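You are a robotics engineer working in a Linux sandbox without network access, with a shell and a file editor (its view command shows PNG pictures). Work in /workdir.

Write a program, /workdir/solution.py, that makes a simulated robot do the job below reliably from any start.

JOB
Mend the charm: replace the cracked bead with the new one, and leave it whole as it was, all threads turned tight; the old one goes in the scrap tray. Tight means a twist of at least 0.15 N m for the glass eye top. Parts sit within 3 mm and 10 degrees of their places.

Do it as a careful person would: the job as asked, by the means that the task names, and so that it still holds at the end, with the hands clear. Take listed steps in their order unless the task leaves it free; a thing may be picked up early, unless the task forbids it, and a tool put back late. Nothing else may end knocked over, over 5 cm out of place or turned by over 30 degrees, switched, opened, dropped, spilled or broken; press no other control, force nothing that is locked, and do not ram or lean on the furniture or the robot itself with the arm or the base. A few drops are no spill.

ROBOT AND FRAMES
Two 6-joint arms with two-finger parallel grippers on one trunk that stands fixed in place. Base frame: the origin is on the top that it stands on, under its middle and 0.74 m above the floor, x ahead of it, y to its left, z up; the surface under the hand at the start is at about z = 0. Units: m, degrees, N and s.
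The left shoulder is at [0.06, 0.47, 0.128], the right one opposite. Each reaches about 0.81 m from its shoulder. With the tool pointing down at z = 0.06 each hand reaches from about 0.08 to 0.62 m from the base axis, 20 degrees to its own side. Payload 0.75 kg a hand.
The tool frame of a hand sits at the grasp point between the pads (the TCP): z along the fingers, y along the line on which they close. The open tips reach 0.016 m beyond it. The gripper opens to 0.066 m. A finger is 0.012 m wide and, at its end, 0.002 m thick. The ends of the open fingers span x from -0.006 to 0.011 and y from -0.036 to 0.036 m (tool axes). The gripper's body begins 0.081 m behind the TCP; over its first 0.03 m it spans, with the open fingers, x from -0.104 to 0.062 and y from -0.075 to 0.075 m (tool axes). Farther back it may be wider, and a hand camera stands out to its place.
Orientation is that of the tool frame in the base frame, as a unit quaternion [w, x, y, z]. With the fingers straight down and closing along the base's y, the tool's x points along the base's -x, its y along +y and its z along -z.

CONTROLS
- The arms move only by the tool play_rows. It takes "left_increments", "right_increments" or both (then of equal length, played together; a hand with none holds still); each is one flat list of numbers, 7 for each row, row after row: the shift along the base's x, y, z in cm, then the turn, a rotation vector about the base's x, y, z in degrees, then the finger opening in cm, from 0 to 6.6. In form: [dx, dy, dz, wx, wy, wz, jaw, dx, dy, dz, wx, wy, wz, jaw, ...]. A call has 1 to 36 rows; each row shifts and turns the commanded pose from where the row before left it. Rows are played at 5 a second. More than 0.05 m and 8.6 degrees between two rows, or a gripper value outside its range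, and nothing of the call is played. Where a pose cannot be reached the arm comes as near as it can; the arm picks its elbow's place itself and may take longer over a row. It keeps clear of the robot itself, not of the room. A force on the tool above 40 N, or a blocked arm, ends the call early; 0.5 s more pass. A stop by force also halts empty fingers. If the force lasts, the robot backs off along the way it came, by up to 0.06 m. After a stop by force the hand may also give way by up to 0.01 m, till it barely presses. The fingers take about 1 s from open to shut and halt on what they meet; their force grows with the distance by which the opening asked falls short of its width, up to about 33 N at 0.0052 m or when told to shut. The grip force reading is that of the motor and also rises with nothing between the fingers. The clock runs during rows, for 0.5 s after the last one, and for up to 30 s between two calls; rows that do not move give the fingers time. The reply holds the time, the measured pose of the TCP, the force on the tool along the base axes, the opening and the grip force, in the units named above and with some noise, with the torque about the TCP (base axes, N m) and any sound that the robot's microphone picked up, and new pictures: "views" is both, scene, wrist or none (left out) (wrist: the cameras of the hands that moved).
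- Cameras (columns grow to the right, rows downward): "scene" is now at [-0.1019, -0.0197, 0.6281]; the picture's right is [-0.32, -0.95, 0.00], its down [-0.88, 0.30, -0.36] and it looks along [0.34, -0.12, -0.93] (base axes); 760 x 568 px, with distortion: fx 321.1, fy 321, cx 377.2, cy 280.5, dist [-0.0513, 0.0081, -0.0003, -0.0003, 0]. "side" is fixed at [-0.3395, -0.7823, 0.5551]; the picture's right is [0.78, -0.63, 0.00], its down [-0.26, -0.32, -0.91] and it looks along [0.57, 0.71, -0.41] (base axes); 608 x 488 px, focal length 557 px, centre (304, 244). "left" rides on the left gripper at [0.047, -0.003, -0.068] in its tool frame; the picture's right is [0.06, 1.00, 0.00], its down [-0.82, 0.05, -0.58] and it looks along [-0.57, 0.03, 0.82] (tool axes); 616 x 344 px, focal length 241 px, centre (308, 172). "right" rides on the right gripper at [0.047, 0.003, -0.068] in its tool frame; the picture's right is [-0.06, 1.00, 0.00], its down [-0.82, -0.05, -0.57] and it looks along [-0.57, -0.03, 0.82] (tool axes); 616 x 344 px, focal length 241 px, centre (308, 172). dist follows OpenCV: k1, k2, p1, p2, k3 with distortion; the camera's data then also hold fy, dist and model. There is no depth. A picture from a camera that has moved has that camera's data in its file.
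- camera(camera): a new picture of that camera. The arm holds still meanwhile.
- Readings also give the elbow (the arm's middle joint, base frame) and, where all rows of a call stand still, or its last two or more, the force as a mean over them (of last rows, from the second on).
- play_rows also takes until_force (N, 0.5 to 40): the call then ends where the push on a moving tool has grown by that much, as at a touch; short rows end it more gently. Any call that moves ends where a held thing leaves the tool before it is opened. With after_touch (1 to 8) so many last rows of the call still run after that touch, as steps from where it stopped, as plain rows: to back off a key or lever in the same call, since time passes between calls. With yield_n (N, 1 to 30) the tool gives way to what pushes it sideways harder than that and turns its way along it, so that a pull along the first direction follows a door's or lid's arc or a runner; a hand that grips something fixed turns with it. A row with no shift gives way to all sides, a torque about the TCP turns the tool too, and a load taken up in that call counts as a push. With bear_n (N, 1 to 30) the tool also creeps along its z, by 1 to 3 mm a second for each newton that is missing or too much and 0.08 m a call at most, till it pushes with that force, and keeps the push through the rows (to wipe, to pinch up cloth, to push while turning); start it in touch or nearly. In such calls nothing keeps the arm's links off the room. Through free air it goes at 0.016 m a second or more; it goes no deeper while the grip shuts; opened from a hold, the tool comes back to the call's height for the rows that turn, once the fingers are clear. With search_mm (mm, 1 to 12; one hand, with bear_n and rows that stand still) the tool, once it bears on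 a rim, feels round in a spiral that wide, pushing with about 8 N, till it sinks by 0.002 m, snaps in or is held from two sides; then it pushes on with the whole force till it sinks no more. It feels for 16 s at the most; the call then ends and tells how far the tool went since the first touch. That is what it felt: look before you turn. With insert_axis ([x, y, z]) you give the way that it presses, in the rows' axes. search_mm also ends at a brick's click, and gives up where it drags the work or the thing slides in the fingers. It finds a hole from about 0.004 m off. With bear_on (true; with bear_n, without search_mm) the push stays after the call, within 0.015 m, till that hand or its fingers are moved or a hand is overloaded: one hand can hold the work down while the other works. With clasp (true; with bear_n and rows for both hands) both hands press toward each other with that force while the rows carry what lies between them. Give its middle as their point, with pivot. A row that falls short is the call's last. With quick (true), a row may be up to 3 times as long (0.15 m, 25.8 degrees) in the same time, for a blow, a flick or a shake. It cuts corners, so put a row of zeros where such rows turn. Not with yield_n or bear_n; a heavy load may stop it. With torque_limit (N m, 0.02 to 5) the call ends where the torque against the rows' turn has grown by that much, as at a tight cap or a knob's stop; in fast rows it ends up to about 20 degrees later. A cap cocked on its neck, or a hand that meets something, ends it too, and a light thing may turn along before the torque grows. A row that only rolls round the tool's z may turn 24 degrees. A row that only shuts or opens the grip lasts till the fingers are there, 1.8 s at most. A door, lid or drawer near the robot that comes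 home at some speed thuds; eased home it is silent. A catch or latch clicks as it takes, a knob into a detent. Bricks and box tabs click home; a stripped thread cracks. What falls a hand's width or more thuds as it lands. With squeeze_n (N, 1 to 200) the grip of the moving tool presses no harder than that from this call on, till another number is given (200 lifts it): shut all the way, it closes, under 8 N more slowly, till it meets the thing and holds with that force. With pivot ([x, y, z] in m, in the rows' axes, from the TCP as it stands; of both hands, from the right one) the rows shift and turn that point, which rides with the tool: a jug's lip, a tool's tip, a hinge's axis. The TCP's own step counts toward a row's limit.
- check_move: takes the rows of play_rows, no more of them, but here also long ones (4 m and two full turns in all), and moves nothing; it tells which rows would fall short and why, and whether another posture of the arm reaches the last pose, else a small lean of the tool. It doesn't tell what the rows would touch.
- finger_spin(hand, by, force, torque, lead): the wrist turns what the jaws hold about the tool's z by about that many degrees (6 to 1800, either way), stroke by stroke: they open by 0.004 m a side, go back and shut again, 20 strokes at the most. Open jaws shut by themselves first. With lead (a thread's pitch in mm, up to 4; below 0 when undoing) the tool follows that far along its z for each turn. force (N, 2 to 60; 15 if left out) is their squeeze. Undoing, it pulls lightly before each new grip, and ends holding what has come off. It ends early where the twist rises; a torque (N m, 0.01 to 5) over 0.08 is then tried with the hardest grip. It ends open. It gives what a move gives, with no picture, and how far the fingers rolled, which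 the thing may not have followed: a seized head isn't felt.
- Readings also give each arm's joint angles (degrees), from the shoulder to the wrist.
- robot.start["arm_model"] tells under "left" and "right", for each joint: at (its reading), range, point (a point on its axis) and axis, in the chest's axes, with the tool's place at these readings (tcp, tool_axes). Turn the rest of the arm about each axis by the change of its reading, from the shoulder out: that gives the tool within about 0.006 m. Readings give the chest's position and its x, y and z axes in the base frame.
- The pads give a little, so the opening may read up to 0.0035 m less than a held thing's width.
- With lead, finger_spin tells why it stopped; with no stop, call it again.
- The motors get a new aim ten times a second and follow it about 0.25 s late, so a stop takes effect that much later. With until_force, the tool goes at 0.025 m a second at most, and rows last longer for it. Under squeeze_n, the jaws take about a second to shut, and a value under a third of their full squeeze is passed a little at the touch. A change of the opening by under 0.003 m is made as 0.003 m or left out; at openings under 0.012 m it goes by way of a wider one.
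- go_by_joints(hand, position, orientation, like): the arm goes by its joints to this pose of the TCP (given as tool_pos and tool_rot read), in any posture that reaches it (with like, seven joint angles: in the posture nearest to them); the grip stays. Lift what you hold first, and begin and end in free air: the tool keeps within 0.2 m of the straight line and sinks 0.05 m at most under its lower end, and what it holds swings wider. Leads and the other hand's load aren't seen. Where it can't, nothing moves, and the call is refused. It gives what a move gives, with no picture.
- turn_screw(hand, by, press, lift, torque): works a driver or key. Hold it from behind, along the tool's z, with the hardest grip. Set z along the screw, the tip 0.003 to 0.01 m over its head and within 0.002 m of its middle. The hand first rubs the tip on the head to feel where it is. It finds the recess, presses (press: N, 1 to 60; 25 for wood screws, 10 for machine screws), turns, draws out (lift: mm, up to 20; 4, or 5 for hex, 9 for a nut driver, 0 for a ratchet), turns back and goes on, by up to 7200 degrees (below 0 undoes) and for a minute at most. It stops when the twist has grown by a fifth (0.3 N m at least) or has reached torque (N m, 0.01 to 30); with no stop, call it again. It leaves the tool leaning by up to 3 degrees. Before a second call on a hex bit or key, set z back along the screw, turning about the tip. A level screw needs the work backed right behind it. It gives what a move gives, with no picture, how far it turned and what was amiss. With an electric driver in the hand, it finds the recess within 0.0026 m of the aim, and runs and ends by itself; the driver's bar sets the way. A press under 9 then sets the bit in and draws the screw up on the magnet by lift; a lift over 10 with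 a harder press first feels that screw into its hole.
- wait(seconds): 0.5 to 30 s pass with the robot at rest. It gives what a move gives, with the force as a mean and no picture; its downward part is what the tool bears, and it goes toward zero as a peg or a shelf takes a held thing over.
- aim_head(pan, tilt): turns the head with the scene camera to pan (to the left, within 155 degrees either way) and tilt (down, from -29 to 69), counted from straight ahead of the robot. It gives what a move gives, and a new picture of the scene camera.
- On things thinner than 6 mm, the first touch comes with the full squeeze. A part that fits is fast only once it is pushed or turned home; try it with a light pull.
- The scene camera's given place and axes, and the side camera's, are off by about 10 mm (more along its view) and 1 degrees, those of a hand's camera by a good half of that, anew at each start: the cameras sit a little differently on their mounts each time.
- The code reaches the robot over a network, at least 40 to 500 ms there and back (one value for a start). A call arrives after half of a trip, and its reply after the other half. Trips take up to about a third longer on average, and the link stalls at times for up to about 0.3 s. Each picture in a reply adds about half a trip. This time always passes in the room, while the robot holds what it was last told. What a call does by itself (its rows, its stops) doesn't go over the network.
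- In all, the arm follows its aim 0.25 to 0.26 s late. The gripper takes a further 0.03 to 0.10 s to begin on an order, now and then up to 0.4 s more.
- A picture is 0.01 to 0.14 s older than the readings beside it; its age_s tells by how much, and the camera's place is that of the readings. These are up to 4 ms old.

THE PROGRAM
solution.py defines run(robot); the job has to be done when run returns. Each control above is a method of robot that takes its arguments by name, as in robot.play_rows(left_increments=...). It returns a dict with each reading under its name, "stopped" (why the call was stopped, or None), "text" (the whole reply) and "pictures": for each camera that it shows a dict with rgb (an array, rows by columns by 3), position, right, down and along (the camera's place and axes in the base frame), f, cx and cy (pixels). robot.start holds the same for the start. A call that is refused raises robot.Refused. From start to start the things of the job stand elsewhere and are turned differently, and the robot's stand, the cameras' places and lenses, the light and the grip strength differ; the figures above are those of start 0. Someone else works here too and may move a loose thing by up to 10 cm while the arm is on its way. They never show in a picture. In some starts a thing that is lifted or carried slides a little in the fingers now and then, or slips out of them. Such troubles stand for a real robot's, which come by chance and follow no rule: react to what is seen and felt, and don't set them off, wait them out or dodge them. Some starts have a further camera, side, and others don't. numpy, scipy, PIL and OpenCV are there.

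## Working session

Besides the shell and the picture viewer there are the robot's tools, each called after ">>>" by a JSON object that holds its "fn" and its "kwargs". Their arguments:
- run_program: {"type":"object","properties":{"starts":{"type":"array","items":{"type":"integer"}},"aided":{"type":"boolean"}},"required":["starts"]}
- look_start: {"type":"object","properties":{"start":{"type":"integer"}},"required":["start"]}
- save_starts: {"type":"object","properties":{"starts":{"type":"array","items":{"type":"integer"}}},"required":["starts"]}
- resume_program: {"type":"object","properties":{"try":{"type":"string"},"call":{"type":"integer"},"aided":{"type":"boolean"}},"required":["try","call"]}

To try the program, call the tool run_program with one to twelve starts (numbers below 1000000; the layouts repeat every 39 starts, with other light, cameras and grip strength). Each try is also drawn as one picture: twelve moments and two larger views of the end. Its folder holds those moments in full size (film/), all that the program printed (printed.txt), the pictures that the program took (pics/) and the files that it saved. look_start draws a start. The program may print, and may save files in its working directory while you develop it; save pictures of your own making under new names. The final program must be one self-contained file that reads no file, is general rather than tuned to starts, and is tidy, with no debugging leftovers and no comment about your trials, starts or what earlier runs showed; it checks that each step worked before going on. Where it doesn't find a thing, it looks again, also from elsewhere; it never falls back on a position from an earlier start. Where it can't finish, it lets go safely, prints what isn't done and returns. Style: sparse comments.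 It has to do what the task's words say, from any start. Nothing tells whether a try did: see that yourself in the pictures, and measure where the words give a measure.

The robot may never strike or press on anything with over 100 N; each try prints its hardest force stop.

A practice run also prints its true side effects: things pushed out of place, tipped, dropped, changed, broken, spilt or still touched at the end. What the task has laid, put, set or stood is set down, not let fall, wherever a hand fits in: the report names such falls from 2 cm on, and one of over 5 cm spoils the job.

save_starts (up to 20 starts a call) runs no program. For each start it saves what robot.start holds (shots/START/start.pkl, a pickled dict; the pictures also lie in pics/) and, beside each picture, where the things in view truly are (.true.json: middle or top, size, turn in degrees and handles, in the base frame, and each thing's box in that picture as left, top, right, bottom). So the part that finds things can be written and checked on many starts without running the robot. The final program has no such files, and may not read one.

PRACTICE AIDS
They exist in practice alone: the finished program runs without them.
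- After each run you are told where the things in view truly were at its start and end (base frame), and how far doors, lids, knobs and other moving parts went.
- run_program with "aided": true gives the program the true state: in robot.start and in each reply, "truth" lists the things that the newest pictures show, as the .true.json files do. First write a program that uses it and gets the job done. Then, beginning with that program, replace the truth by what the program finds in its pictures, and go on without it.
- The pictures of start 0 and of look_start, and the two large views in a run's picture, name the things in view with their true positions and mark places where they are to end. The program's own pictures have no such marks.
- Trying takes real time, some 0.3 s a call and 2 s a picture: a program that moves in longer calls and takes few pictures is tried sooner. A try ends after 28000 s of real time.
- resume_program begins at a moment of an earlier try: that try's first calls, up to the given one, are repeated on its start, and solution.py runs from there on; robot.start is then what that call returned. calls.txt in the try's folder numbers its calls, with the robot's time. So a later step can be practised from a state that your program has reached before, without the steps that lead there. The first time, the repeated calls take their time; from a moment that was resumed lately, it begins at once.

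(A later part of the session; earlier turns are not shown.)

```bash
cd /workdir; cat dev/p2_vision.py
```

```text
# ---------------------------------------------------------------- shapes

def lathe(profile):
    """Points of a turned body; the profile is (height, radius) in mm."""
    ring = heading(np.arange(72) * 5 * DEG)
    return np.vstack([radius * ring + height * UP for height, radius in profile]) * MM


def ball(radius, height):
    angles = np.linspace(-1, 1, 19) * np.arcsin(height / 2 / radius)
    return lathe(zip(radius * np.sin(angles), radius * np.cos(angles)))


def drum(radius, height, bevel):
    half = height / 2
    return lathe([(-half, radius - bevel), (bevel - half, radius), (half - bevel, radius), (half, radius - bevel)])


def circle(radius, z=0.0):
    return heading(np.arange(12) * 30 * DEG) * radius + z * UP


def raised(pieces, height):
    return [(colour, points + height * UP) for colour, points in pieces]


# Convex pieces of a finger at y > 0, with the jaws shut.
TIP = np.array([[12.2, 8.24, 0], [9.4, 0, 15.8], [-1.0, 0, 15.8], [-9.9, 2.35, -10]]) * MM
FINGER = [np.array(piece) * MM for piece in (
    [[9.4, 0, 15.8], [-1, 0, 15.8], [12.2, 8.5, 0], [15, 19, -16], [14.5, 2.5, -16], [-12, 2.8, -16], [-10, 19, -16]],
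    [[15, 19, -16], [14.5, 2.5, -16], [-12, 2.8, -16], [22, 50, -40], [22, 5, -50], [-24, 5, -50], [-20, 50, -50]])]

BASE = [("foot", lathe([(0, 43), (2, 45), (14, 45), (18.5, 39)])),
        ("brass", lathe([(18.5, 15.8), (20.5, 15.8), (28, 9)])),
        ("violet", ball(17.1, 31) + 43.3 * MM * UP),
        ("brass", drum(11, 12, 2.2) + 65 * MM * UP)]
ROD_RADIUS, ROD_TOP = 2.5, 147
MOUTH = 13.3 * MM
# The spacer's wall has the table's shade, so its caps and its bore are looked for too.
SPACER_DETAILS = [(colour, lathe(profile) * [1, 1, side]) for side in (1, -1) for colour, profile in (
    ("bore", [(4.6, 3.1), (6.1, 0)]), ("white", [(3.6, 12), (6, 9.6)]))] + [("wall", drum(12, 12, 2.4) * [1, 1, 0.99])]
EYES = [("print", lathe([(side * height, radius)])[:, [0, 2, 1]]) for side in (1, -1)
        for height, radius in ((6.5, 4.57), (6.33, 9.15), (6.2, 13.7))]


class Part:
    """A loose part. Its frame sits where it is gripped, z along its bore."""

    def __init__(self, name, pieces, seat, width, below, above, depth):
        self.name, self.pieces, self.colour = name, pieces, pieces[-1][0]
        self.seat, self.width, self.below, self.above = seat * MM, width * MM, below * MM, above * MM
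        self.round, self.flat, self.pale = (self.colour == colour for colour in ("teal", "blue", "white"))
        self.details = SPACER_DETAILS if self.pale else EYES * self.flat + pieces
        self.grip = np.array([0 if self.flat else 3, 0, depth]) * MM
        self.gape = self.width + 0.018
        self.points = np.vstack([points[::3] for _, points in pieces])
        self.where, self.pose, self.last = "rod", None, None

    def lose(self, near):
        self.where, self.pose, self.last = "table", None, near

    def standing(self, place, yaw=0.0):
        return Pose(np.r_[place[:2], self.below], turn_z(yaw))

    def resting(self, place):
        """The upright and the other poses in which it can have come to rest."""
        yaws = np.arange(0, 180, 20) * DEG
        upright = [self.standing(place, yaw) for yaw in (yaws if self.flat else [0])]
        lying = [Pose(np.r_[place[:2], self.width / 2], turn_z(yaw) @ turn([90 * DEG, 0, 0])) for yaw in yaws]
        return upright, [] if self.round else upright + lying

    def extent(self, R, direction):
        """How far the part, turned so, reaches from its middle along a direction."""
        return (np.einsum("...i,...ij->...j", direction, R) @ self.points.T).max(-1)


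def make_parts():
    bead = [("teal", ball(16.05, 29))]
    spacer = [("white", drum(12, 12, 2.4))]
    carnelian = [("orange", lathe([(z, 12 - 3.5 * abs(z / 13) ** 2.6) for z in np.linspace(-13, 13, 9)]))]
    top = [("brass", lathe([(-37, 8.9), (-25, 8.9)])), ("brass", lathe([(-25, 8.9), (-20, 4.6)])),
           ("blue", drum(22, 11.8, 2.7)[:, [0, 2, 1]])]
    return (Part("cracked bead", bead, 85.4, 32, 14.5, 14.5, 8), Part("new bead", bead, 85.4, 32, 14.5, 14.5, 8),
            Part("white spacer", spacer, 106, 24, 6, 6, 12.5), Part("carnelian bead", carnelian, 125, 24, 13, 13, 12),
            Part("glass eye top", top, 175, 44, 37, 22, 8))


# ---------------------------------------------------------------- pictures

class View:
    """A picture with the pose of its camera."""

    def __init__(self, picture, pose=None):
        axes = np.array([picture["right"], picture["down"], picture["along"]]).T
        self.pose = pose or Pose(picture["position"], axes)
        self.image = picture["rgb"].astype(np.float32)
        self.focal = np.array([picture["f"], picture.get("fy", picture["f"])])
        self.centre = np.array([picture["cx"], picture["cy"]]) - 0.5
        self.bulge = picture.get("dist", [0, 0])[:2]
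        self.hidden = np.zeros(self.image.shape[:2], np.uint8)
        self._colours = None

    def project(self, points):
        local = (points - self.pose.p) @ self.pose.R
        flat = local[..., :2] / np.maximum(local[..., 2:], 0.005)
        r2 = np.minimum(np.sum(flat ** 2, -1, keepdims=True), 3)
        return flat * (1 + self.bulge[0] * r2 + self.bulge[1] * r2 ** 2) * self.focal + self.centre

    def ray(self, pixels):
        seen = flat = (np.asarray(pixels, float) - self.centre) / self.focal
        for _ in range(8):
            r2 = np.sum(flat ** 2, -1, keepdims=True)
            flat = seen / (1 + self.bulge[0] * r2 + self.bulge[1] * r2 ** 2)
        return unit(np.concatenate([flat, np.ones_like(flat[..., :1])], -1) @ self.pose.R.T)

    def at_height(self, pixels, height):
        ray = self.ray(pixels)
        return self.pose.p + ray * ((height - self.pose.p[2]) / np.minimum(ray[..., 2:], -0.01))

    def paint(self, mask, points, value=1, rim=0):
        hull = np.round(cv2.convexHull(self.project(points).astype(np.float32)) * 8).astype(np.int32)
        cv2.fillConvexPoly(mask, hull, value, shift=3)
        if rim:
            cv2.polylines(mask, [hull], True, value, 2 * rim + 1, shift=3)

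    def cover(self, points):
        self.paint(self.hidden, points, rim=3)

    def inside(self, pixels, border=3):
        return np.all((pixels >= border) & (pixels < np.array(self.hidden.shape[::-1]) - border - 1), -1)

    def sample(self, layer, pixels):
        pixels = np.asarray(pixels, np.float32)
        return cv2.remap(layer, pixels[..., 0], pixels[..., 1], cv2.INTER_LINEAR, borderMode=cv2.BORDER_REPLICATE)

    @property
    def colours(self):
        if self._colours is None:
            self._colours = sort_colours(self.image)
        return self._colours

    def edges(self, pixels, normals, reach):
        """Distance along each normal to the clearest edge, and its contrast."""
        steps = np.arange(-reach - 1.5, reach + 1.51, 0.5)
        lines = pixels[:, None] + steps[:, None] * normals[:, None]
        along = normals[:, None, ::-1] * [-1, 1]
        shades = sum(self.sample(self.image, lines + k * along) for k in (-1, 0, 1)) / 3
        slope, steps = norm(shades[:, 2:] - shades[:, :-2]), steps[1:-1]
        best = (slope * np.exp(-0.5 * (steps / reach) ** 2))[:, 2:-2].argmax(1) + 2
        near = np.take_along_axis(slope, best[:, None] + np.arange(-2, 3), 1)
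        weight = np.maximum(near - 0.4 * near[:, 2:3], 0) + 1e-6
        return steps[best] + weight @ np.arange(-1, 1.1, 0.5) / weight.sum(1), near[:, 2]

    def outline(self, points, spacing):
        """Points on a convex body's outline, with their outward normals in the picture."""
        pixels = self.project(points)
        order = cv2.convexHull(pixels.astype(np.float32), returnPoints=False)[:, 0]
        after = np.roll(order, -1)
        sides = pixels[after] - pixels[order]
        ends = np.r_[0, np.cumsum(norm(sides))]
        marks = np.arange(0, ends[-1], max(min(spacing, ends[-1] / 24), ends[-1] / 300))
        k = np.searchsorted(ends, marks, "right") - 1
        share = ((marks - ends[k]) / norm(sides)[k])[:, None]
        normals = unit(sides[k])[:, ::-1] * [1, -1]
        return points[order[k]] * (1 - share) + points[after[k]] * share, normals

    def front_to_back(self, pieces, pose):
        """The pieces in their order of sight; a print counts where it faces the camera."""
        eye = pose.inverse()(self.pose.p)
        gaps = [abs(np.clip(eye[2], points[:, 2].min(), points[:, 2].max()) - eye[2]) if colour != "print"
                else -1 if angle_between(eye - points.mean(0), points.mean(0)) < 75 * DEG else np.inf
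                for colour, points in pieces]
        return [(pieces[i][0], pose(pieces[i][1])) for i in np.argsort(gaps, kind="stable") if gaps[i] < np.inf]

    def contour(self, pieces, pose):
        """The visible outline of a stack of convex pieces."""
        hidden, found = self.hidden.copy(), []
        for colour, points in self.front_to_back(pieces, pose):
            spots, normals = self.outline(points, 3)
            pixels = self.project(spots)
            seen = self.inside(pixels) & (colour != "unknown")
            seen[seen] = hidden[tuple(np.round(pixels[seen]).astype(int).T[::-1])] == 0
            found.append(np.c_[spots, normals][seen])
            self.paint(hidden, points, rim=1)
        found = np.vstack(found)
        return found[:, :3], found[:, 3:]

    def regions(self, pieces, pose):
        """The visible area of each colour of the body, and the whole of it."""
        labels = np.zeros_like(self.hidden)
        names = sorted({colour for colour, _ in pieces})
        for colour, points in self.front_to_back(pieces, pose)[::-1]:
            self.paint(labels, points, names.index(colour) + 1)
        return {name: (labels == k + 1) & (self.hidden == 0) for k, name in enumerate(names)}, labels > 0

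    def likeness(self, pieces, pose):
        """For each visible colour of the body, the share of its area that has that colour."""
        regions, _ = self.regions(pieces, pose)
        return {name: float(self.colours[name][area].mean()) for name, area in regions.items()
                if name in self.colours and area.sum() > 25}

    def evidence(self, part, pose):
        """How clearly the part stands out from what is round it, from 0 to 1."""
        regions, whole = self.regions(part.details, pose)
        area = regions[part.colour]
        around = (cv2.dilate(whole.astype(np.uint8), np.ones((11, 11))) > whole) & (self.hidden == 0)
        if area.sum() < 25 or not around.any():
            return 0.0
        contrast = self.colours[part.colour][area].mean() - self.colours[part.colour][around].mean()
        if part.pale and regions["bore"].sum() > 5:
            light = self.image.max(2)
            return 0.5 * contrast + 0.5 * ramp(np.median(light[regions["bore"]]) / np.median(light[area]), 0.85, 0.6)
        return min(contrast * (2 if part.flat else 1), 1)

    def shift_onto(self, pieces, pose, reach):
        """Shifts the body across the picture to where its colours are."""
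        regions, whole = self.regions(pieces, pose)
        if not whole.any():
            return pose
        x, y, w, h = cv2.boundingRect(cv2.dilate(whole.astype(np.uint8), np.ones((11, 11))))
        score = np.zeros((2 * reach + 1, 2 * reach + 1))
        for name, area in regions.items():
            if name in self.colours and area.sum() > 10:
                area = area.astype(np.float32)
                pattern = (area - cv2.dilate(area, np.ones((9, 9))) * ~whole) / np.sqrt(area.sum())
                field = np.pad(self.colours[name], reach)[y:y + h + 2 * reach, x:x + w + 2 * reach]
                score += cv2.matchTemplate(field, pattern[y:y + h, x:x + w].astype(np.float32), cv2.TM_CCORR)
        score -= 0.02 * np.abs(score).max() * norm(np.moveaxis(np.indices(score.shape), 0, -1) / reach - 1) + 1e-9
        shift = np.array(np.unravel_index(score.argmax(), score.shape))[::-1] - reach
        middle = pose(np.mean([points.mean(0) for _, points in pieces], 0))
        depth = (middle - self.pose.p) @ self.pose.axis
        return pose.shifted(self.pose.R[:, :2] @ (shift / self.focal) * depth)

    def fit(self, pieces, pose, spread=(0.01, 0.01, 0.01, 0.1, 0.1, 1e-4), reaches=(6, 4, 3, 2, 2), prior=None):
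        """Fits the body's outline to the picture's edges. Gives the pose and the share that fits.

        spread is how far the pose may be from prior: shifts along the base's axes, turns about its own."""
        prior, share = prior or pose, 0.0
        for reach in reaches:
            spots, normals = self.contour(pieces, pose)
            if len(spots) < 12:
                return pose, 0.0
            misses, contrast = self.edges(self.project(spots), normals, reach)
            local = self.pose.inverse()(spots)
            pull = np.c_[normals, -np.sum(normals * local[:, :2], 1) / local[:, 2]]
            pull = pull * self.focal[0] / local[:, 2:] @ self.pose.R.T
            slope = np.c_[pull, np.cross(spots - pose.p, pull) @ pose.R]
            stiffness = 1 / np.square(spread)
            back = np.r_[prior.p - pose.p, turn_vector(pose.R.T @ prior.R)]
            step = np.zeros(6)
            for k in range(6):
                scale = 0.2 * reach * (2 if k < 2 else 1)
                weight = np.clip(contrast / 25, 0, 1) / (1 + ((misses - slope @ step) / scale) ** 2)
                step = np.linalg.solve(slope.T * weight @ slope + np.diag(stiffness),
                                       slope.T @ (weight * misses) + stiffness * back)
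            pose = Pose(pose.p + step[:3], pose.R @ turn(step[3:]))
            share = np.mean((np.abs(misses - slope @ step) < 0.8) & (contrast > 8))
        return pose, share

    def best_fit(self, pieces, poses, reach, spread):
        """Fits the body from each of several poses and gives the best result."""
        fits = [self.fit(pieces, self.shift_onto(pieces, pose, reach) if reach else pose, spread) for pose in poses]
        return max(fits, key=lambda fit: fit[1])

    def turns(self, place):
        """The likeliest poses of the top, whose disc shows at this place."""
        R = Rotation.random(3000, 1).as_matrix()
        ring = heading(np.arange(-45, 226, 22.5) * DEG)[:, [0, 2, 1]]
        marks = [("blue", ring * 0.0185, 1), ("blue", ring * 0.028, -1), ("blue", ring * 0.008, -0.3),
                 ("brass", np.outer([-0.027, -0.031, -0.035], UP), 0.6)]
        score = sum(weight * self.sample(self.colours[name], self.project(place + points @ np.swapaxes(R, 1, 2))).mean(1)
                    for name, points, weight in marks)
        return [Pose(place, R[k]) for k in np.argsort(-score)[:12]]

    def spots(self, part, height):
        """Where at this height there are patches like the part, the likeliest first."""
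        layer, light, found, places = self.colours[part.colour], self.image.max(2), [], []
        for level in (0.2, 0.4, 0.6, 0.8):
            mask = cv2.morphologyEx((layer > level).astype(np.uint8), cv2.MORPH_CLOSE, np.ones((7, 7) if part.flat else (3, 3)))
            _, _, stats, middles = cv2.connectedComponentsWithStats(mask * (self.hidden == 0))
            spots = self.at_height(middles[1:], height)
            radius = part.width / 2 * self.focal[0] / ((spots - self.pose.p) @ self.pose.axis)
            area = np.pi * radius ** 2 * (0.35 if part.flat else 1)
            odd = np.abs(np.log(stats[1:, 4] / area)) + np.abs(np.log(stats[1:, 2:4].max(1) / (2 * radius)))
            for k in np.flatnonzero(odd < 1.8):
                core, inner, outer = (middles[k + 1] + circle(far * radius[k])[None, :, :2] for far in (0.15, 0.55, 1.6))
                doubt = odd[k] + 2 * (self.sample(layer, outer).mean() - self.sample(layer, inner).mean())
                doubt -= self.sample(self.colours["table"], outer).mean()
                if part.pale:
                    doubt += 2 * ramp(self.sample(light, core).min() / (np.median(self.sample(light, inner)) + 1), 0.7, 0.9)
                found.append((doubt, spots[k]))
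        for doubt, spot in sorted(found, key=lambda item: item[0]):
            if doubt < 0.3 and all(norm(spot - place) > part.width / 2 for place in places):
                places.append(spot)
                note("   spot", part.name, spot / MM, doubt)
        return places

    def bore(self, centre):
        """The direction from a teal bead's centre to the mouth of its bore, if that shows."""
        across = np.mgrid[-0.94:0.95:0.02, -0.94:0.95:0.02].reshape(2, -1).T
        across = across[norm(across) < 0.94]
        ways = np.c_[across, np.sqrt(1 - norm(across) ** 2)] @ align(UP, unit(self.pose.p - centre)).T
        axes = np.swapaxes(align(UP, ways), 1, 2)
        inner, outer = (self.project(centre + circle(radius * MM, MOUTH) @ axes) for radius in (2.5, 3.8))
        green = np.log(self.image[..., 1] + 10)
        drops = np.minimum(self.sample(green, outer) - self.sample(green, inner), 0.6)
        drops *= self.sample(self.hidden, inner) == 0
        score = np.sort(drops, 1)[:, :9].mean(1)
        if score.max() < 0.3:
            return None
        near = angle_between(ways, ways[score.argmax()]) < 8 * DEG
        return unit((np.maximum(score - 0.7 * score.max(), 0) * near) @ ways)

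    def cracks(self, centre):
        """The share of a teal bead's face that dark lines take up."""
        face, bore = np.zeros_like(self.hidden), self.bore(centre)
        self.paint(face, ball(14, 27.9) + centre)
        if bore is not None:
            self.paint(face, circle(0.006, MOUTH) @ align(UP, bore).T + centre, 0)
        face = (face > 0) & (self.hidden == 0)
        green = self.image[..., 1].astype(np.uint8)
        dark = green < 0.6 * cv2.medianBlur(green, int(np.sqrt(face.sum()) / 12) * 4 + 7)
        return dark[face].sum() / max(face.sum(), 1)


def ramp(value, low, high):
    return np.clip((value - low) / (high - low), 0, 1).astype(np.float32)


def sort_colours(image):
    """Maps, from 0 to 1, of where each colour is. The pale ones are told by comparison with the table."""
    smooth = cv2.GaussianBlur(image, (0, 0), 0.8) / 255
    hue, tint, light = np.moveaxis(cv2.cvtColor(smooth, cv2.COLOR_RGB2HSV), -1, 0)

    def band(middle, width, least):
        return ((np.abs((hue - middle + 180) % 360 - 180) < width) & (tint > least) & (light > 0.1)).astype(np.float32)

    beige = (band(45, 22, 0.07) > 0) & (tint < 0.42) & (light > 0.3)
    relative = smooth / np.median(smooth[beige] if beige.sum() > 500 else smooth.reshape(-1, 3), 0) + 0.02
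    red, green, blue = np.moveaxis(relative, -1, 0)
    pale = ramp(red, 0.55, 0.7) * (tint < 0.3)
    return {"violet": band(285, 28, 0.28), "teal": band(170, 24, 0.25), "blue": band(230, 18, 0.45),
            "orange": band(14, 12, 0.58) * ramp(green / blue, 1.06, 1.16), "brass": band(40, 12, 0.55),
            "red": ramp(red / green, 1.4, 1.7),
            "foot": ramp(red, 0.7, 0.55) * (tint < 0.4) * (light > 0.12), "dark": ramp(red, 0.62, 0.45),
            "paper": ramp(blue / red, 1.03, 1.1) * pale, "white": ramp(blue / red, 1.02, 1.22) * pale,
            "wood": ramp((red - blue) + 0.5 * (red - 1), 0.05, 0.2) * ramp(green, 0.85, 0.95),
            "table": ((np.abs(red - blue) < 0.14) & (red > 0.65)).astype(np.float32)}


def fit_camera(camera, picture, opening):
    """Corrects a hand camera's pose in the tool from the edges of the open fingertips."""
    corners = np.array([(TIP + [0, opening / 2, 0]) * [1, side, 1] for side in (-1, 1)])
    spots, ahead = [], []
    for corner, side in zip(corners, (-1, 1)):
        for k, count in enumerate((14, 8, 18)):
            line = np.linspace(corner[k], corner[k + 1], count + 4)[2:-2]
            spots.append(line)
            ahead.append(line + side * (corner[k + 1] - corner[k]) * 0.01)
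    spots, ahead = np.vstack(spots), np.vstack(ahead)

    def moved(x):
        view.pose = Pose(camera.p + x[:3], turn(x[3:]) @ camera.R)
        pixels = view.project(spots)
        return pixels, unit(view.project(ahead) - pixels)[:, ::-1] * [-1, 1]

    view = View(picture)
    grey = cv2.GaussianBlur(view.image.max(2), (0, 0), 1.2)
    shifts = np.mgrid[-40:41, -40:41].reshape(2, -1).T[:, None]
    best = (-1, None)
    for nearer in np.arange(-20, 21, 2.5) * MM:
        pixels, normals = moved(np.r_[camera.axis * nearer, 0, 0, 0])
        outer, inner = (view.sample(grey, pixels + shifts + k * normals) for k in (2.5, -2.5))
        score = np.clip((outer - inner) / (outer + inner + 20), -0.3, 0.3).mean(1)
        depth = view.pose.inverse()(spots)[:, 2].mean()
        if score.max() > best[0]:
            best = score.max(), view.pose.p - camera.p - camera.R[:, :2] @ (shifts[score.argmax(), 0] / view.focal) * depth
    x = np.r_[best[1], 0, 0, 0]
    for reach in (4, 2, 2):
        pixels, normals = moved(x)
        found = pixels + normals * view.edges(pixels, normals, reach)[0][:, None]

        def misfit(x):
            return np.r_[np.sum((moved(x)[0] - found) * normals, 1) / 0.3, x[:3] / 0.01, x[3:] / 0.003]

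        x = least_squares(misfit, x, loss="cauchy", x_scale=0.003).x
    share = np.mean(np.abs(misfit(x)[:-6]) < 2.5)
    return view.pose, share
```

```bash
cd /workdir; cat dev/p3_room.py dev/p4_calib.py dev/p5_scene.py dev/d_note.py dev/d_run.py
```

```text
# ---------------------------------------------------------------- the room

def post(place, radius, height):
    ring = heading(np.arange(8) * 45 * DEG) * radius * 1.06 + place * [1, 1, 0]
    return np.vstack([ring, ring + height * UP])


def block(length, width, height):
    return np.array([[x * length / 2, y * width / 2, z * height] for x in (-1, 1) for y in (-1, 1) for z in (0, 1)])


TRAY = block(0.12, 0.10, 0.026)
BOARD = block(0.19, 0.124, 0.012)
LEAFLET = np.array([[x * 0.21, y, z] for x in (-1, 1) for y, z in ((-0.0965, 0), (0, 0.265), (0.0965, 0))])

# Balls (x, y, z, radius) that fill a finger, and the rest of the hand.
FINGER_BALLS = np.array([[4, 2, 11, 5], [3, 5, 0, 9], [2, 12, -20, 15], [0, 22, -50, 25]]) * MM
HAND_BALLS = np.array([[x, y, -109, 29] for x in (-22, 32) for y in (-50, 0, 50)]
                      + [[-78, 0, -107, 28], [52, 0, -76, 22], [0, 0, -150, 45], [0, 0, -200, 45]]) * MM


class Room:
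    """The things to keep clear of, and ways between them."""

    def __init__(self, arms):
        self.solids = {"table": np.array([[0.0, 0.0, 1.0, 0.0]])}
        origin = np.zeros(3)
        self.put("mast foot", post(origin, 0.052, 0.09))
        self.put("mast", np.vstack([post(origin, 0.03, 0) + end for end in ([0, 0, 0.07], [-0.17, 0, 0.62])]))
        for arm in arms:
            self.put(arm.side + " plate", post(arm.shoulder, 0.105, 0.02))
            self.put(arm.side + " tail", block(0.14, 0.11, 0.08) + arm.shoulder * [1, 1, 0] - [0.14, 0, 0])
            self.put(arm.side + " shoulder", post(arm.shoulder, 0.075, 0.16))

    def put(self, name, points):
        self.solids[name] = np.unique(ConvexHull(points).equations.round(6), axis=0)

    def remove(self, name):
        self.solids.pop(name, None)

    def gap(self, points, skip=()):
        return np.min([(points @ planes[:, :3].T + planes[:, 3]).max(-1)
                       for name, planes in self.solids.items() if name not in skip], 0)

    def clearance(self, arm, q, skip=(), opening=None, load=True):
        """The least distance of hand, forearm and load from the room, for each posture."""
        finger = FINGER_BALLS + [0, (opening or max(arm.opening, 0.01)) / 2, 0, 0]
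        balls = [HAND_BALLS, finger, finger * [1, -1, 1, 1]]
        if arm.held and load:
            balls += [np.r_[arm.hold(z * UP), arm.held.width / 2][None] for z in (0, 0.012 - arm.held.below)]
        balls = np.vstack(balls)
        elbow, wrist, tcp, R = arm.links(np.atleast_2d(q))
        hand = self.gap(tcp[:, None] + balls[:, :3] @ np.swapaxes(R, 1, 2), skip) - balls[:, 3]
        forearm = self.gap(np.linspace(wrist, elbow, 5)[1:4], (arm.side + " shoulder", *skip)) - 0.04
        return np.minimum(hand.min(1), forearm.min(0))

    def route(self, arm, goal, margin):
        """Postures to pass on the way to the goal with this much room to spare, or None."""
        nodes = [arm.q, goal]
        for q in nodes[:2]:
            pose = arm.forward(q)
            bearing, distance = arm.bearing(pose.p), arm.distance(pose.p)
            ways = UP, -pose.axis, UP - 0.4 * heading(bearing)
            nodes += [arm.solve(pose.p + way * far, pose.R) for way in ways for far in (0.03, 0.07, 0.14)]
            for radius, height in [(distance - 0.06, 0.2), (distance - 0.06, 0.28), (0.3, 0.2), (0.25, 0.33), (0.4, 0.33)]:
                place = arm.shoulder * [1, 1, 0] + max(radius, 0.22) * heading(bearing) + height * UP
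                nodes.append(np.r_[arm.solve(place, downward(bearing))[:5], q[5]])
        nodes = np.array(nodes)
        gaps = self.clearance(arm, nodes)
        gaps[:2] -= 0.002 if margin > 0.01 else 0.005
        usable = (gaps > min(margin, *gaps[:2])) & (arm.slack(nodes) > 0)
        usable[:2] = True
        nodes = nodes[usable]
        costs = norm((nodes[:, None] - nodes) * [0.5, 0.5, 0.3, 0.2, 0.2, 0.02]) + 0.05
        checked = set()
        while True:
            lengths, before = dijkstra(costs, indices=0, return_predecessors=True)
            if not np.isfinite(lengths[1]):
                return None
            path = [1]
            while path[0]:
                path.insert(0, before[path[0]])
            legs = [leg for leg in zip(path, path[1:]) if leg not in checked]
            if not legs:
                return nodes[path[1:]]
            for a, b in legs:
                checked.add((a, b))
                way = np.linspace(nodes[a], nodes[b], 40)
                tcp = arm.links(way)[2]
                ends = [gaps[k] + 0.1 * norm(tcp - tcp[-k]) for k in (0, 1) if k in (a, b)]
                if np.any(self.clearance(arm, way) < np.min([np.full(40, margin), *ends], 0)):
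                    costs[a, b] = 0

    def travel(self, arm, goal):
        routes = (self.route(arm, arm.solve(goal.p, goal.R), margin) for margin in (0.02, 0.012, 0.005))
        route = next((route for route in routes if route is not None), None)
        if route is None:
            raise Trouble("there is no free way")
        for q in route:
            if not arm.sweep(q):
                raise Trouble("the arm was stopped on its way")
            arm.get_in_step()


# ---------------------------------------------------------------- calibration

def stack(parts):
    """The pieces of the charm with these parts on its rod."""
    pieces, height = list(BASE), 0.071
    for part in parts:
        pieces += raised(part.pieces, part.seat)
        height = part.seat + part.above
    if height < ROD_TOP * MM:
        pieces.append(("brass", lathe([(height / MM, ROD_RADIUS), (ROD_TOP, ROD_RADIUS)])))
    else:
        pieces[-1] = ("unknown", ball(24.5, 48) + (parts[-1].seat + 2 * MM) * UP)
    return pieces


def fit_joints(arm, mount, sights, guess, doubt):
    """Finds joint offsets and the camera's tilt that make all sights show one upright charm."""
    tips, middle = np.array([0.004, 0, 0.01]), 0.09 * UP
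    reads = np.array([read for read, _ in sights])
    points = np.array([seen(middle) for _, seen in sights])
    axes = np.array([seen.axis for _, seen in sights])

    def camera(x):
        return Pose(tips, turn(x[6:9])) @ Pose(-tips) @ mount

    def misfit(x):
        _, _, p, R = arm.links(reads + x[:6])
        places = p + np.einsum("kij,kj->ki", R, camera(x)(points)) - np.r_[x[9:], 0] - middle
        leans = R @ camera(x).R @ axes[..., None]
        return np.r_[places.ravel() / (0.8 * MM), leans[:, :2].ravel() / (0.4 * DEG),
                     x[:6] / (2 * DEG), x[6:9] / (0.6 * DEG), (x[9:] - guess[:2]) / doubt]

    x = least_squares(misfit, np.r_[arm.offset, np.zeros(3), guess[:2]], loss="soft_l1", x_scale=0.01).x
    arm.offset, arm.camera = x[:6], camera(x)
    return np.r_[x[9:], 0], np.abs(misfit(x)[:5 * len(sights)]).max()


def calibrate(arm, shots, pieces, guess, doubt):
    """Calibrates an arm from pictures of the charm. Gives the charm's place, or None."""
    brightest = dict(shots[0][0], rgb=np.max([picture["rgb"] for picture, _, _ in shots], 0))
    mount, share = fit_camera(arm.camera, brightest, shots[0][2])
    if share < 0.6:
        mount = arm.camera
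    arm.camera, place = mount, guess
    for reach in (40, 6):
        sights = []
        for picture, read, opening in shots:
            view = arm.view(picture, read + arm.offset, opening)
            pose, share = view.fit(pieces, view.shift_onto(pieces, Pose(place), reach), reaches=(8, 6, 4, 3, 2, 2))
            if share > 0.55:
                sights.append((read, view.pose.inverse() @ pose))
        if len(sights) < 3:
            return None
        place, worst = fit_joints(arm, mount, sights, guess, doubt)
        note("joints", arm.offset / DEG, place / MM, worst)
    return place if worst < 8 else None


# ---------------------------------------------------------------- the view from the head

def grid(xs, ys, z=0.0):
    return np.array([[x, y, z] for x in xs for y in ys])


def rim(length, width, z, count=7):
    """Points round a rectangle."""
    steps = np.linspace(-0.45, 0.45, count)
    return np.vstack([grid(steps * length, [-width / 2, width / 2], z), grid([-length / 2, length / 2], steps * width, z)])


class Overview(View):
    """A picture of the whole table."""

    def search(self, pattern, places, yaws, step, least=1.0, near=None):
        """The pose on the table at which the pattern (layer, points, weight) fits best, and its score.

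        least is the share of the points that should be in sight; near is a place to prefer."""
        poses = np.array([[*place[:2], yaw] for place in places for yaw in yaws])
        yaw_step = np.ptp(yaws) / len(yaws)
        around = np.mgrid[-1:2, -1:2, -1:2].reshape(3, -1).T * [step, step, yaw_step]
        for level in range(5):
            scores = 0 if near is None else -2 * norm((poses - near)[:, :2])
            axes = np.swapaxes(turn_z(poses[:, 2]), 1, 2)
            for name, points, weight in pattern:
                pixels = self.project(points @ axes + poses[:, None] * [1, 1, 0])
                layer = cv2.GaussianBlur(self.colours[name], (0, 0), max(150 * step / 2 ** level, 0.7))
                column, row = np.moveaxis(np.clip(pixels + 0.5, 0, np.array(layer.shape[::-1]) - 1).astype(int), -1, 0)
                seen = self.inside(pixels) & (self.hidden[row, column] == 0)
                scores = scores + weight * np.sum(layer[row, column] * seen, 1) / np.maximum(seen.sum(1), least * len(points))
            best = poses[np.argsort(-scores)[:30]]
            poses = np.unique((best[:, None] + around / 2 ** (level + 1)).reshape(-1, 3).round(6), axis=0)
        return Pose(best[0] * [1, 1, 0], turn_z(best[0, 2])), scores.max()

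    def work_area(self, step):
        return grid(np.arange(-0.2, 0.42, step), np.arange(-0.42, 0.43, step))

    def leaflet(self):
        def face(points):
            up = points[:, 1] / 0.282 + 0.5
            return np.c_[points[:, 0], 0.0965 * (up - 1), 0.265 * up]

        middle = face(grid(np.linspace(-0.17, 0.17, 5), [-0.1, -0.02, 0.06]))
        self.colours["print"] = cv2.dilate(np.maximum(self.colours["violet"], self.colours["teal"]), np.ones((41, 41)))
        pattern = [("paper", face(rim(0.404, 0.266, 0)), 1), ("paper", face(rim(0.44, 0.302, 0)), -1),
                   ("paper", middle, 0.5), ("print", middle, 0.6),
                   ("dark", face(circle(0.03) + [0.15, -0.08, 0]), 0.3)]
        places = grid(np.arange(-0.6, 0.62, 0.03), np.arange(-0.45, 0.46, 0.03))
        return self.search(pattern, places[norm(places) > 0.25], np.arange(-180, 180, 12) * DEG, 0.03, 0.7)

    def slab(self, colour, corners, near=None):
        length, width, height = np.ptp(corners, axis=0)
        pattern = [(colour, rim(length - 0.012, width - 0.012, height), 1),
                   (colour, rim(length + 0.02, width + 0.02, height), -1)]
        return self.search(pattern, self.work_area(0.02), np.arange(0, 180, 15) * DEG, 0.02, 0.4, near)

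    def charm(self, parts):
        pattern = [("dark", circle(0.035, 0.017), 1), ("dark", circle(0.056, 0.008), -0.7)]
        for colour, height in [("violet", 0.043)] + [(part.colour, part.seat) for part in parts]:
            if colour != "white":
                self.colours[colour + " near"] = cv2.dilate(self.colours[colour], np.ones((9, 9)))
                pattern.append((colour + " near", height * UP[None], 0.4))
        places = self.work_area(0.01)
        in_sight = self.sample(self.hidden, self.project(places)[None])[0] == 0
        pose, score = self.search(pattern, places[in_sight], [0.0], 0.01)
        return pose, score / sum(weight for _, _, weight in pattern if weight > 0)

    def bare(self, places, radius):
        """Whether the table is plain and empty round each place."""
        smooth = cv2.GaussianBlur(self.image, (0, 0), 1.1)
        plain = np.abs(smooth - cv2.GaussianBlur(smooth, (0, 0), 4)).max(2) < 0.04 * smooth.max(2)
        room = cv2.distanceTransform((plain * self.colours["table"]).astype(np.uint8), cv2.DIST_L2, 5)
        pixels = self.project(places)
        needed = radius * self.focal[0] / ((places - self.pose.p) @ self.pose.axis)
        return self.inside(pixels) & (self.sample(room, pixels[None])[0] > needed)


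import pickle, time
np.set_printoptions(suppress=True, linewidth=200, precision=1)
def note(*a):
    with open('log.txt', 'a') as f:
        print(*[('%.2f' % x) if isinstance(x, (float, np.floating)) else x for x in a], file=f)

def truth(r, n):
    t = r.get('truth') or []; t = t['things'] if isinstance(t, dict) else t
    f = [x for x in t if x['name'] == n and 'centre' in x]
    return f[0] if f else None

def tr(r, n):
    t = truth(r, n)
    return (t['centre'], t['yaw'], t['tilt']) if t else None

def draw(view, items, name, k=2):
    im = cv2.resize(view.image.astype(np.uint8), None, fx=k, fy=k, interpolation=cv2.INTER_CUBIC)
    for pieces, pose in items:
        spots, _ = view.contour(pieces, pose)
        for a in view.project(spots):
            cv2.circle(im, tuple(np.round(((a + 0.5) * k - 0.5) * 8).astype(int)), 6, (0, 255, 0), -1, shift=3)
    cv2.imwrite(name, im[..., ::-1])

def rel(r, n):
    a, b = truth(r, n), truth(r, 'charm foot')
    if not a or not b: return ''
    return 'TRUE rel %s tilt %.1f yaw %.0f | foot z %.1f tilt %.1f yaw %.0f' % ((np.array(a['centre']) - b['centre']) / MM + [0, 0, 73.5], a['tilt'], a['yaw'], b['centre'][2] / MM - 73.5, b['tilt'], b['yaw'])

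class Counted:
    def __init__(self, robot, n=0):
        self.__dict__.update(r=robot, n=n, clock=0, last=robot.start)
    def __getattr__(self, k):
        v = getattr(self.r, k)
        if not callable(v) or k == 'Refused': return v
        def f(**a):
            out = v(**a)
            self.n += 1; self.last = out; self.clock = out.get('clock', self.clock)
            extra = [l for l in out['text'].split('\n') if 'sound' in l.lower() or 'hear' in l.lower()]
            if out['stopped'] or extra: note('   !! call', self.n, k, out['stopped'], extra)
            return out
        return f
    def __reduce__(self):
        return (int, (self.n,))

LOOKS = []
_look = Arm.look
def look(self):
    v = _look(self)
    LOOKS.append(dict(n=getattr(self.robot, 'n', 0), side=self.side, q=self.q, cam=(self.camera.p, self.camera.R), opening=self.opening, truth=self.reply.get('truth'), held=self.held and self.held.name,
                      pic=dict(self.reply['pictures'][self.side], rgb=cv2.imencode('.png', self.reply['pictures'][self.side]['rgb'])[1])))
    pickle.dump(LOOKS[-1], open('looks.pkl', 'ab'))
    return v
Arm.look = look


import os, traceback, json
def run(robot):
    import sys, types
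    sys.modules[Job.__module__] = types.SimpleNamespace(**globals()); sys.modules[Job.__module__].__name__ = Job.__module__
    conf = json.load(open('/workdir/dev/conf.json'))
    if conf.get('state'):
        job = pickle.load(open(conf['state'], 'rb'))
        robot = job.robot = Counted(robot, job.robot)
        for a in job.arms: a.robot = robot
        for p, n in zip(job.parts, make_parts()):
            for k, v in n.__dict__.items():
                if k not in ('where', 'pose', 'last') or not hasattr(p, k): setattr(p, k, v)
        for k, v in Job(types.SimpleNamespace(start=pickle.load(open('/workdir/shots/0/start.pkl', 'rb')))).__dict__.items():
            if not hasattr(job, k): setattr(job, k, v)
        if conf.get('exec'): exec(open(conf['exec']).read(), dict(globals(), job=job, robot=robot))
    else:
        robot = Counted(robot)
        job = Job(robot)
        job.start()
    troubles = 0
    for step in range(conf.get('steps', 80)):
        if job.checked: break
        note('== call', robot.n, 'clock', robot.clock, [(p.name[:4], p.where) for p in job.parts if p.where != 'rod'])
        try: pickle.dump(job, open('state_%d.pkl' % robot.n, 'wb'))
        except Exception as e: print('no pickle', e)
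        try:
            job.advance()
        except (Trouble, robot.Refused) as e:
            print('T', robot.n, e); note('TROUBLE', e, 'at call', robot.n)
            troubles += 1
            if troubles > conf.get('troubles', 0): break
            try: job.back_off()
            except Trouble as e: print('TROUBLE in back_off', e)
        except Exception as e:
            note(traceback.format_exc()); print('CRASH', repr(e)[:200]); break
    print('END checked', job.checked, 'troubles', troubles, 'clock', robot.clock, 'calls', robot.n)
```

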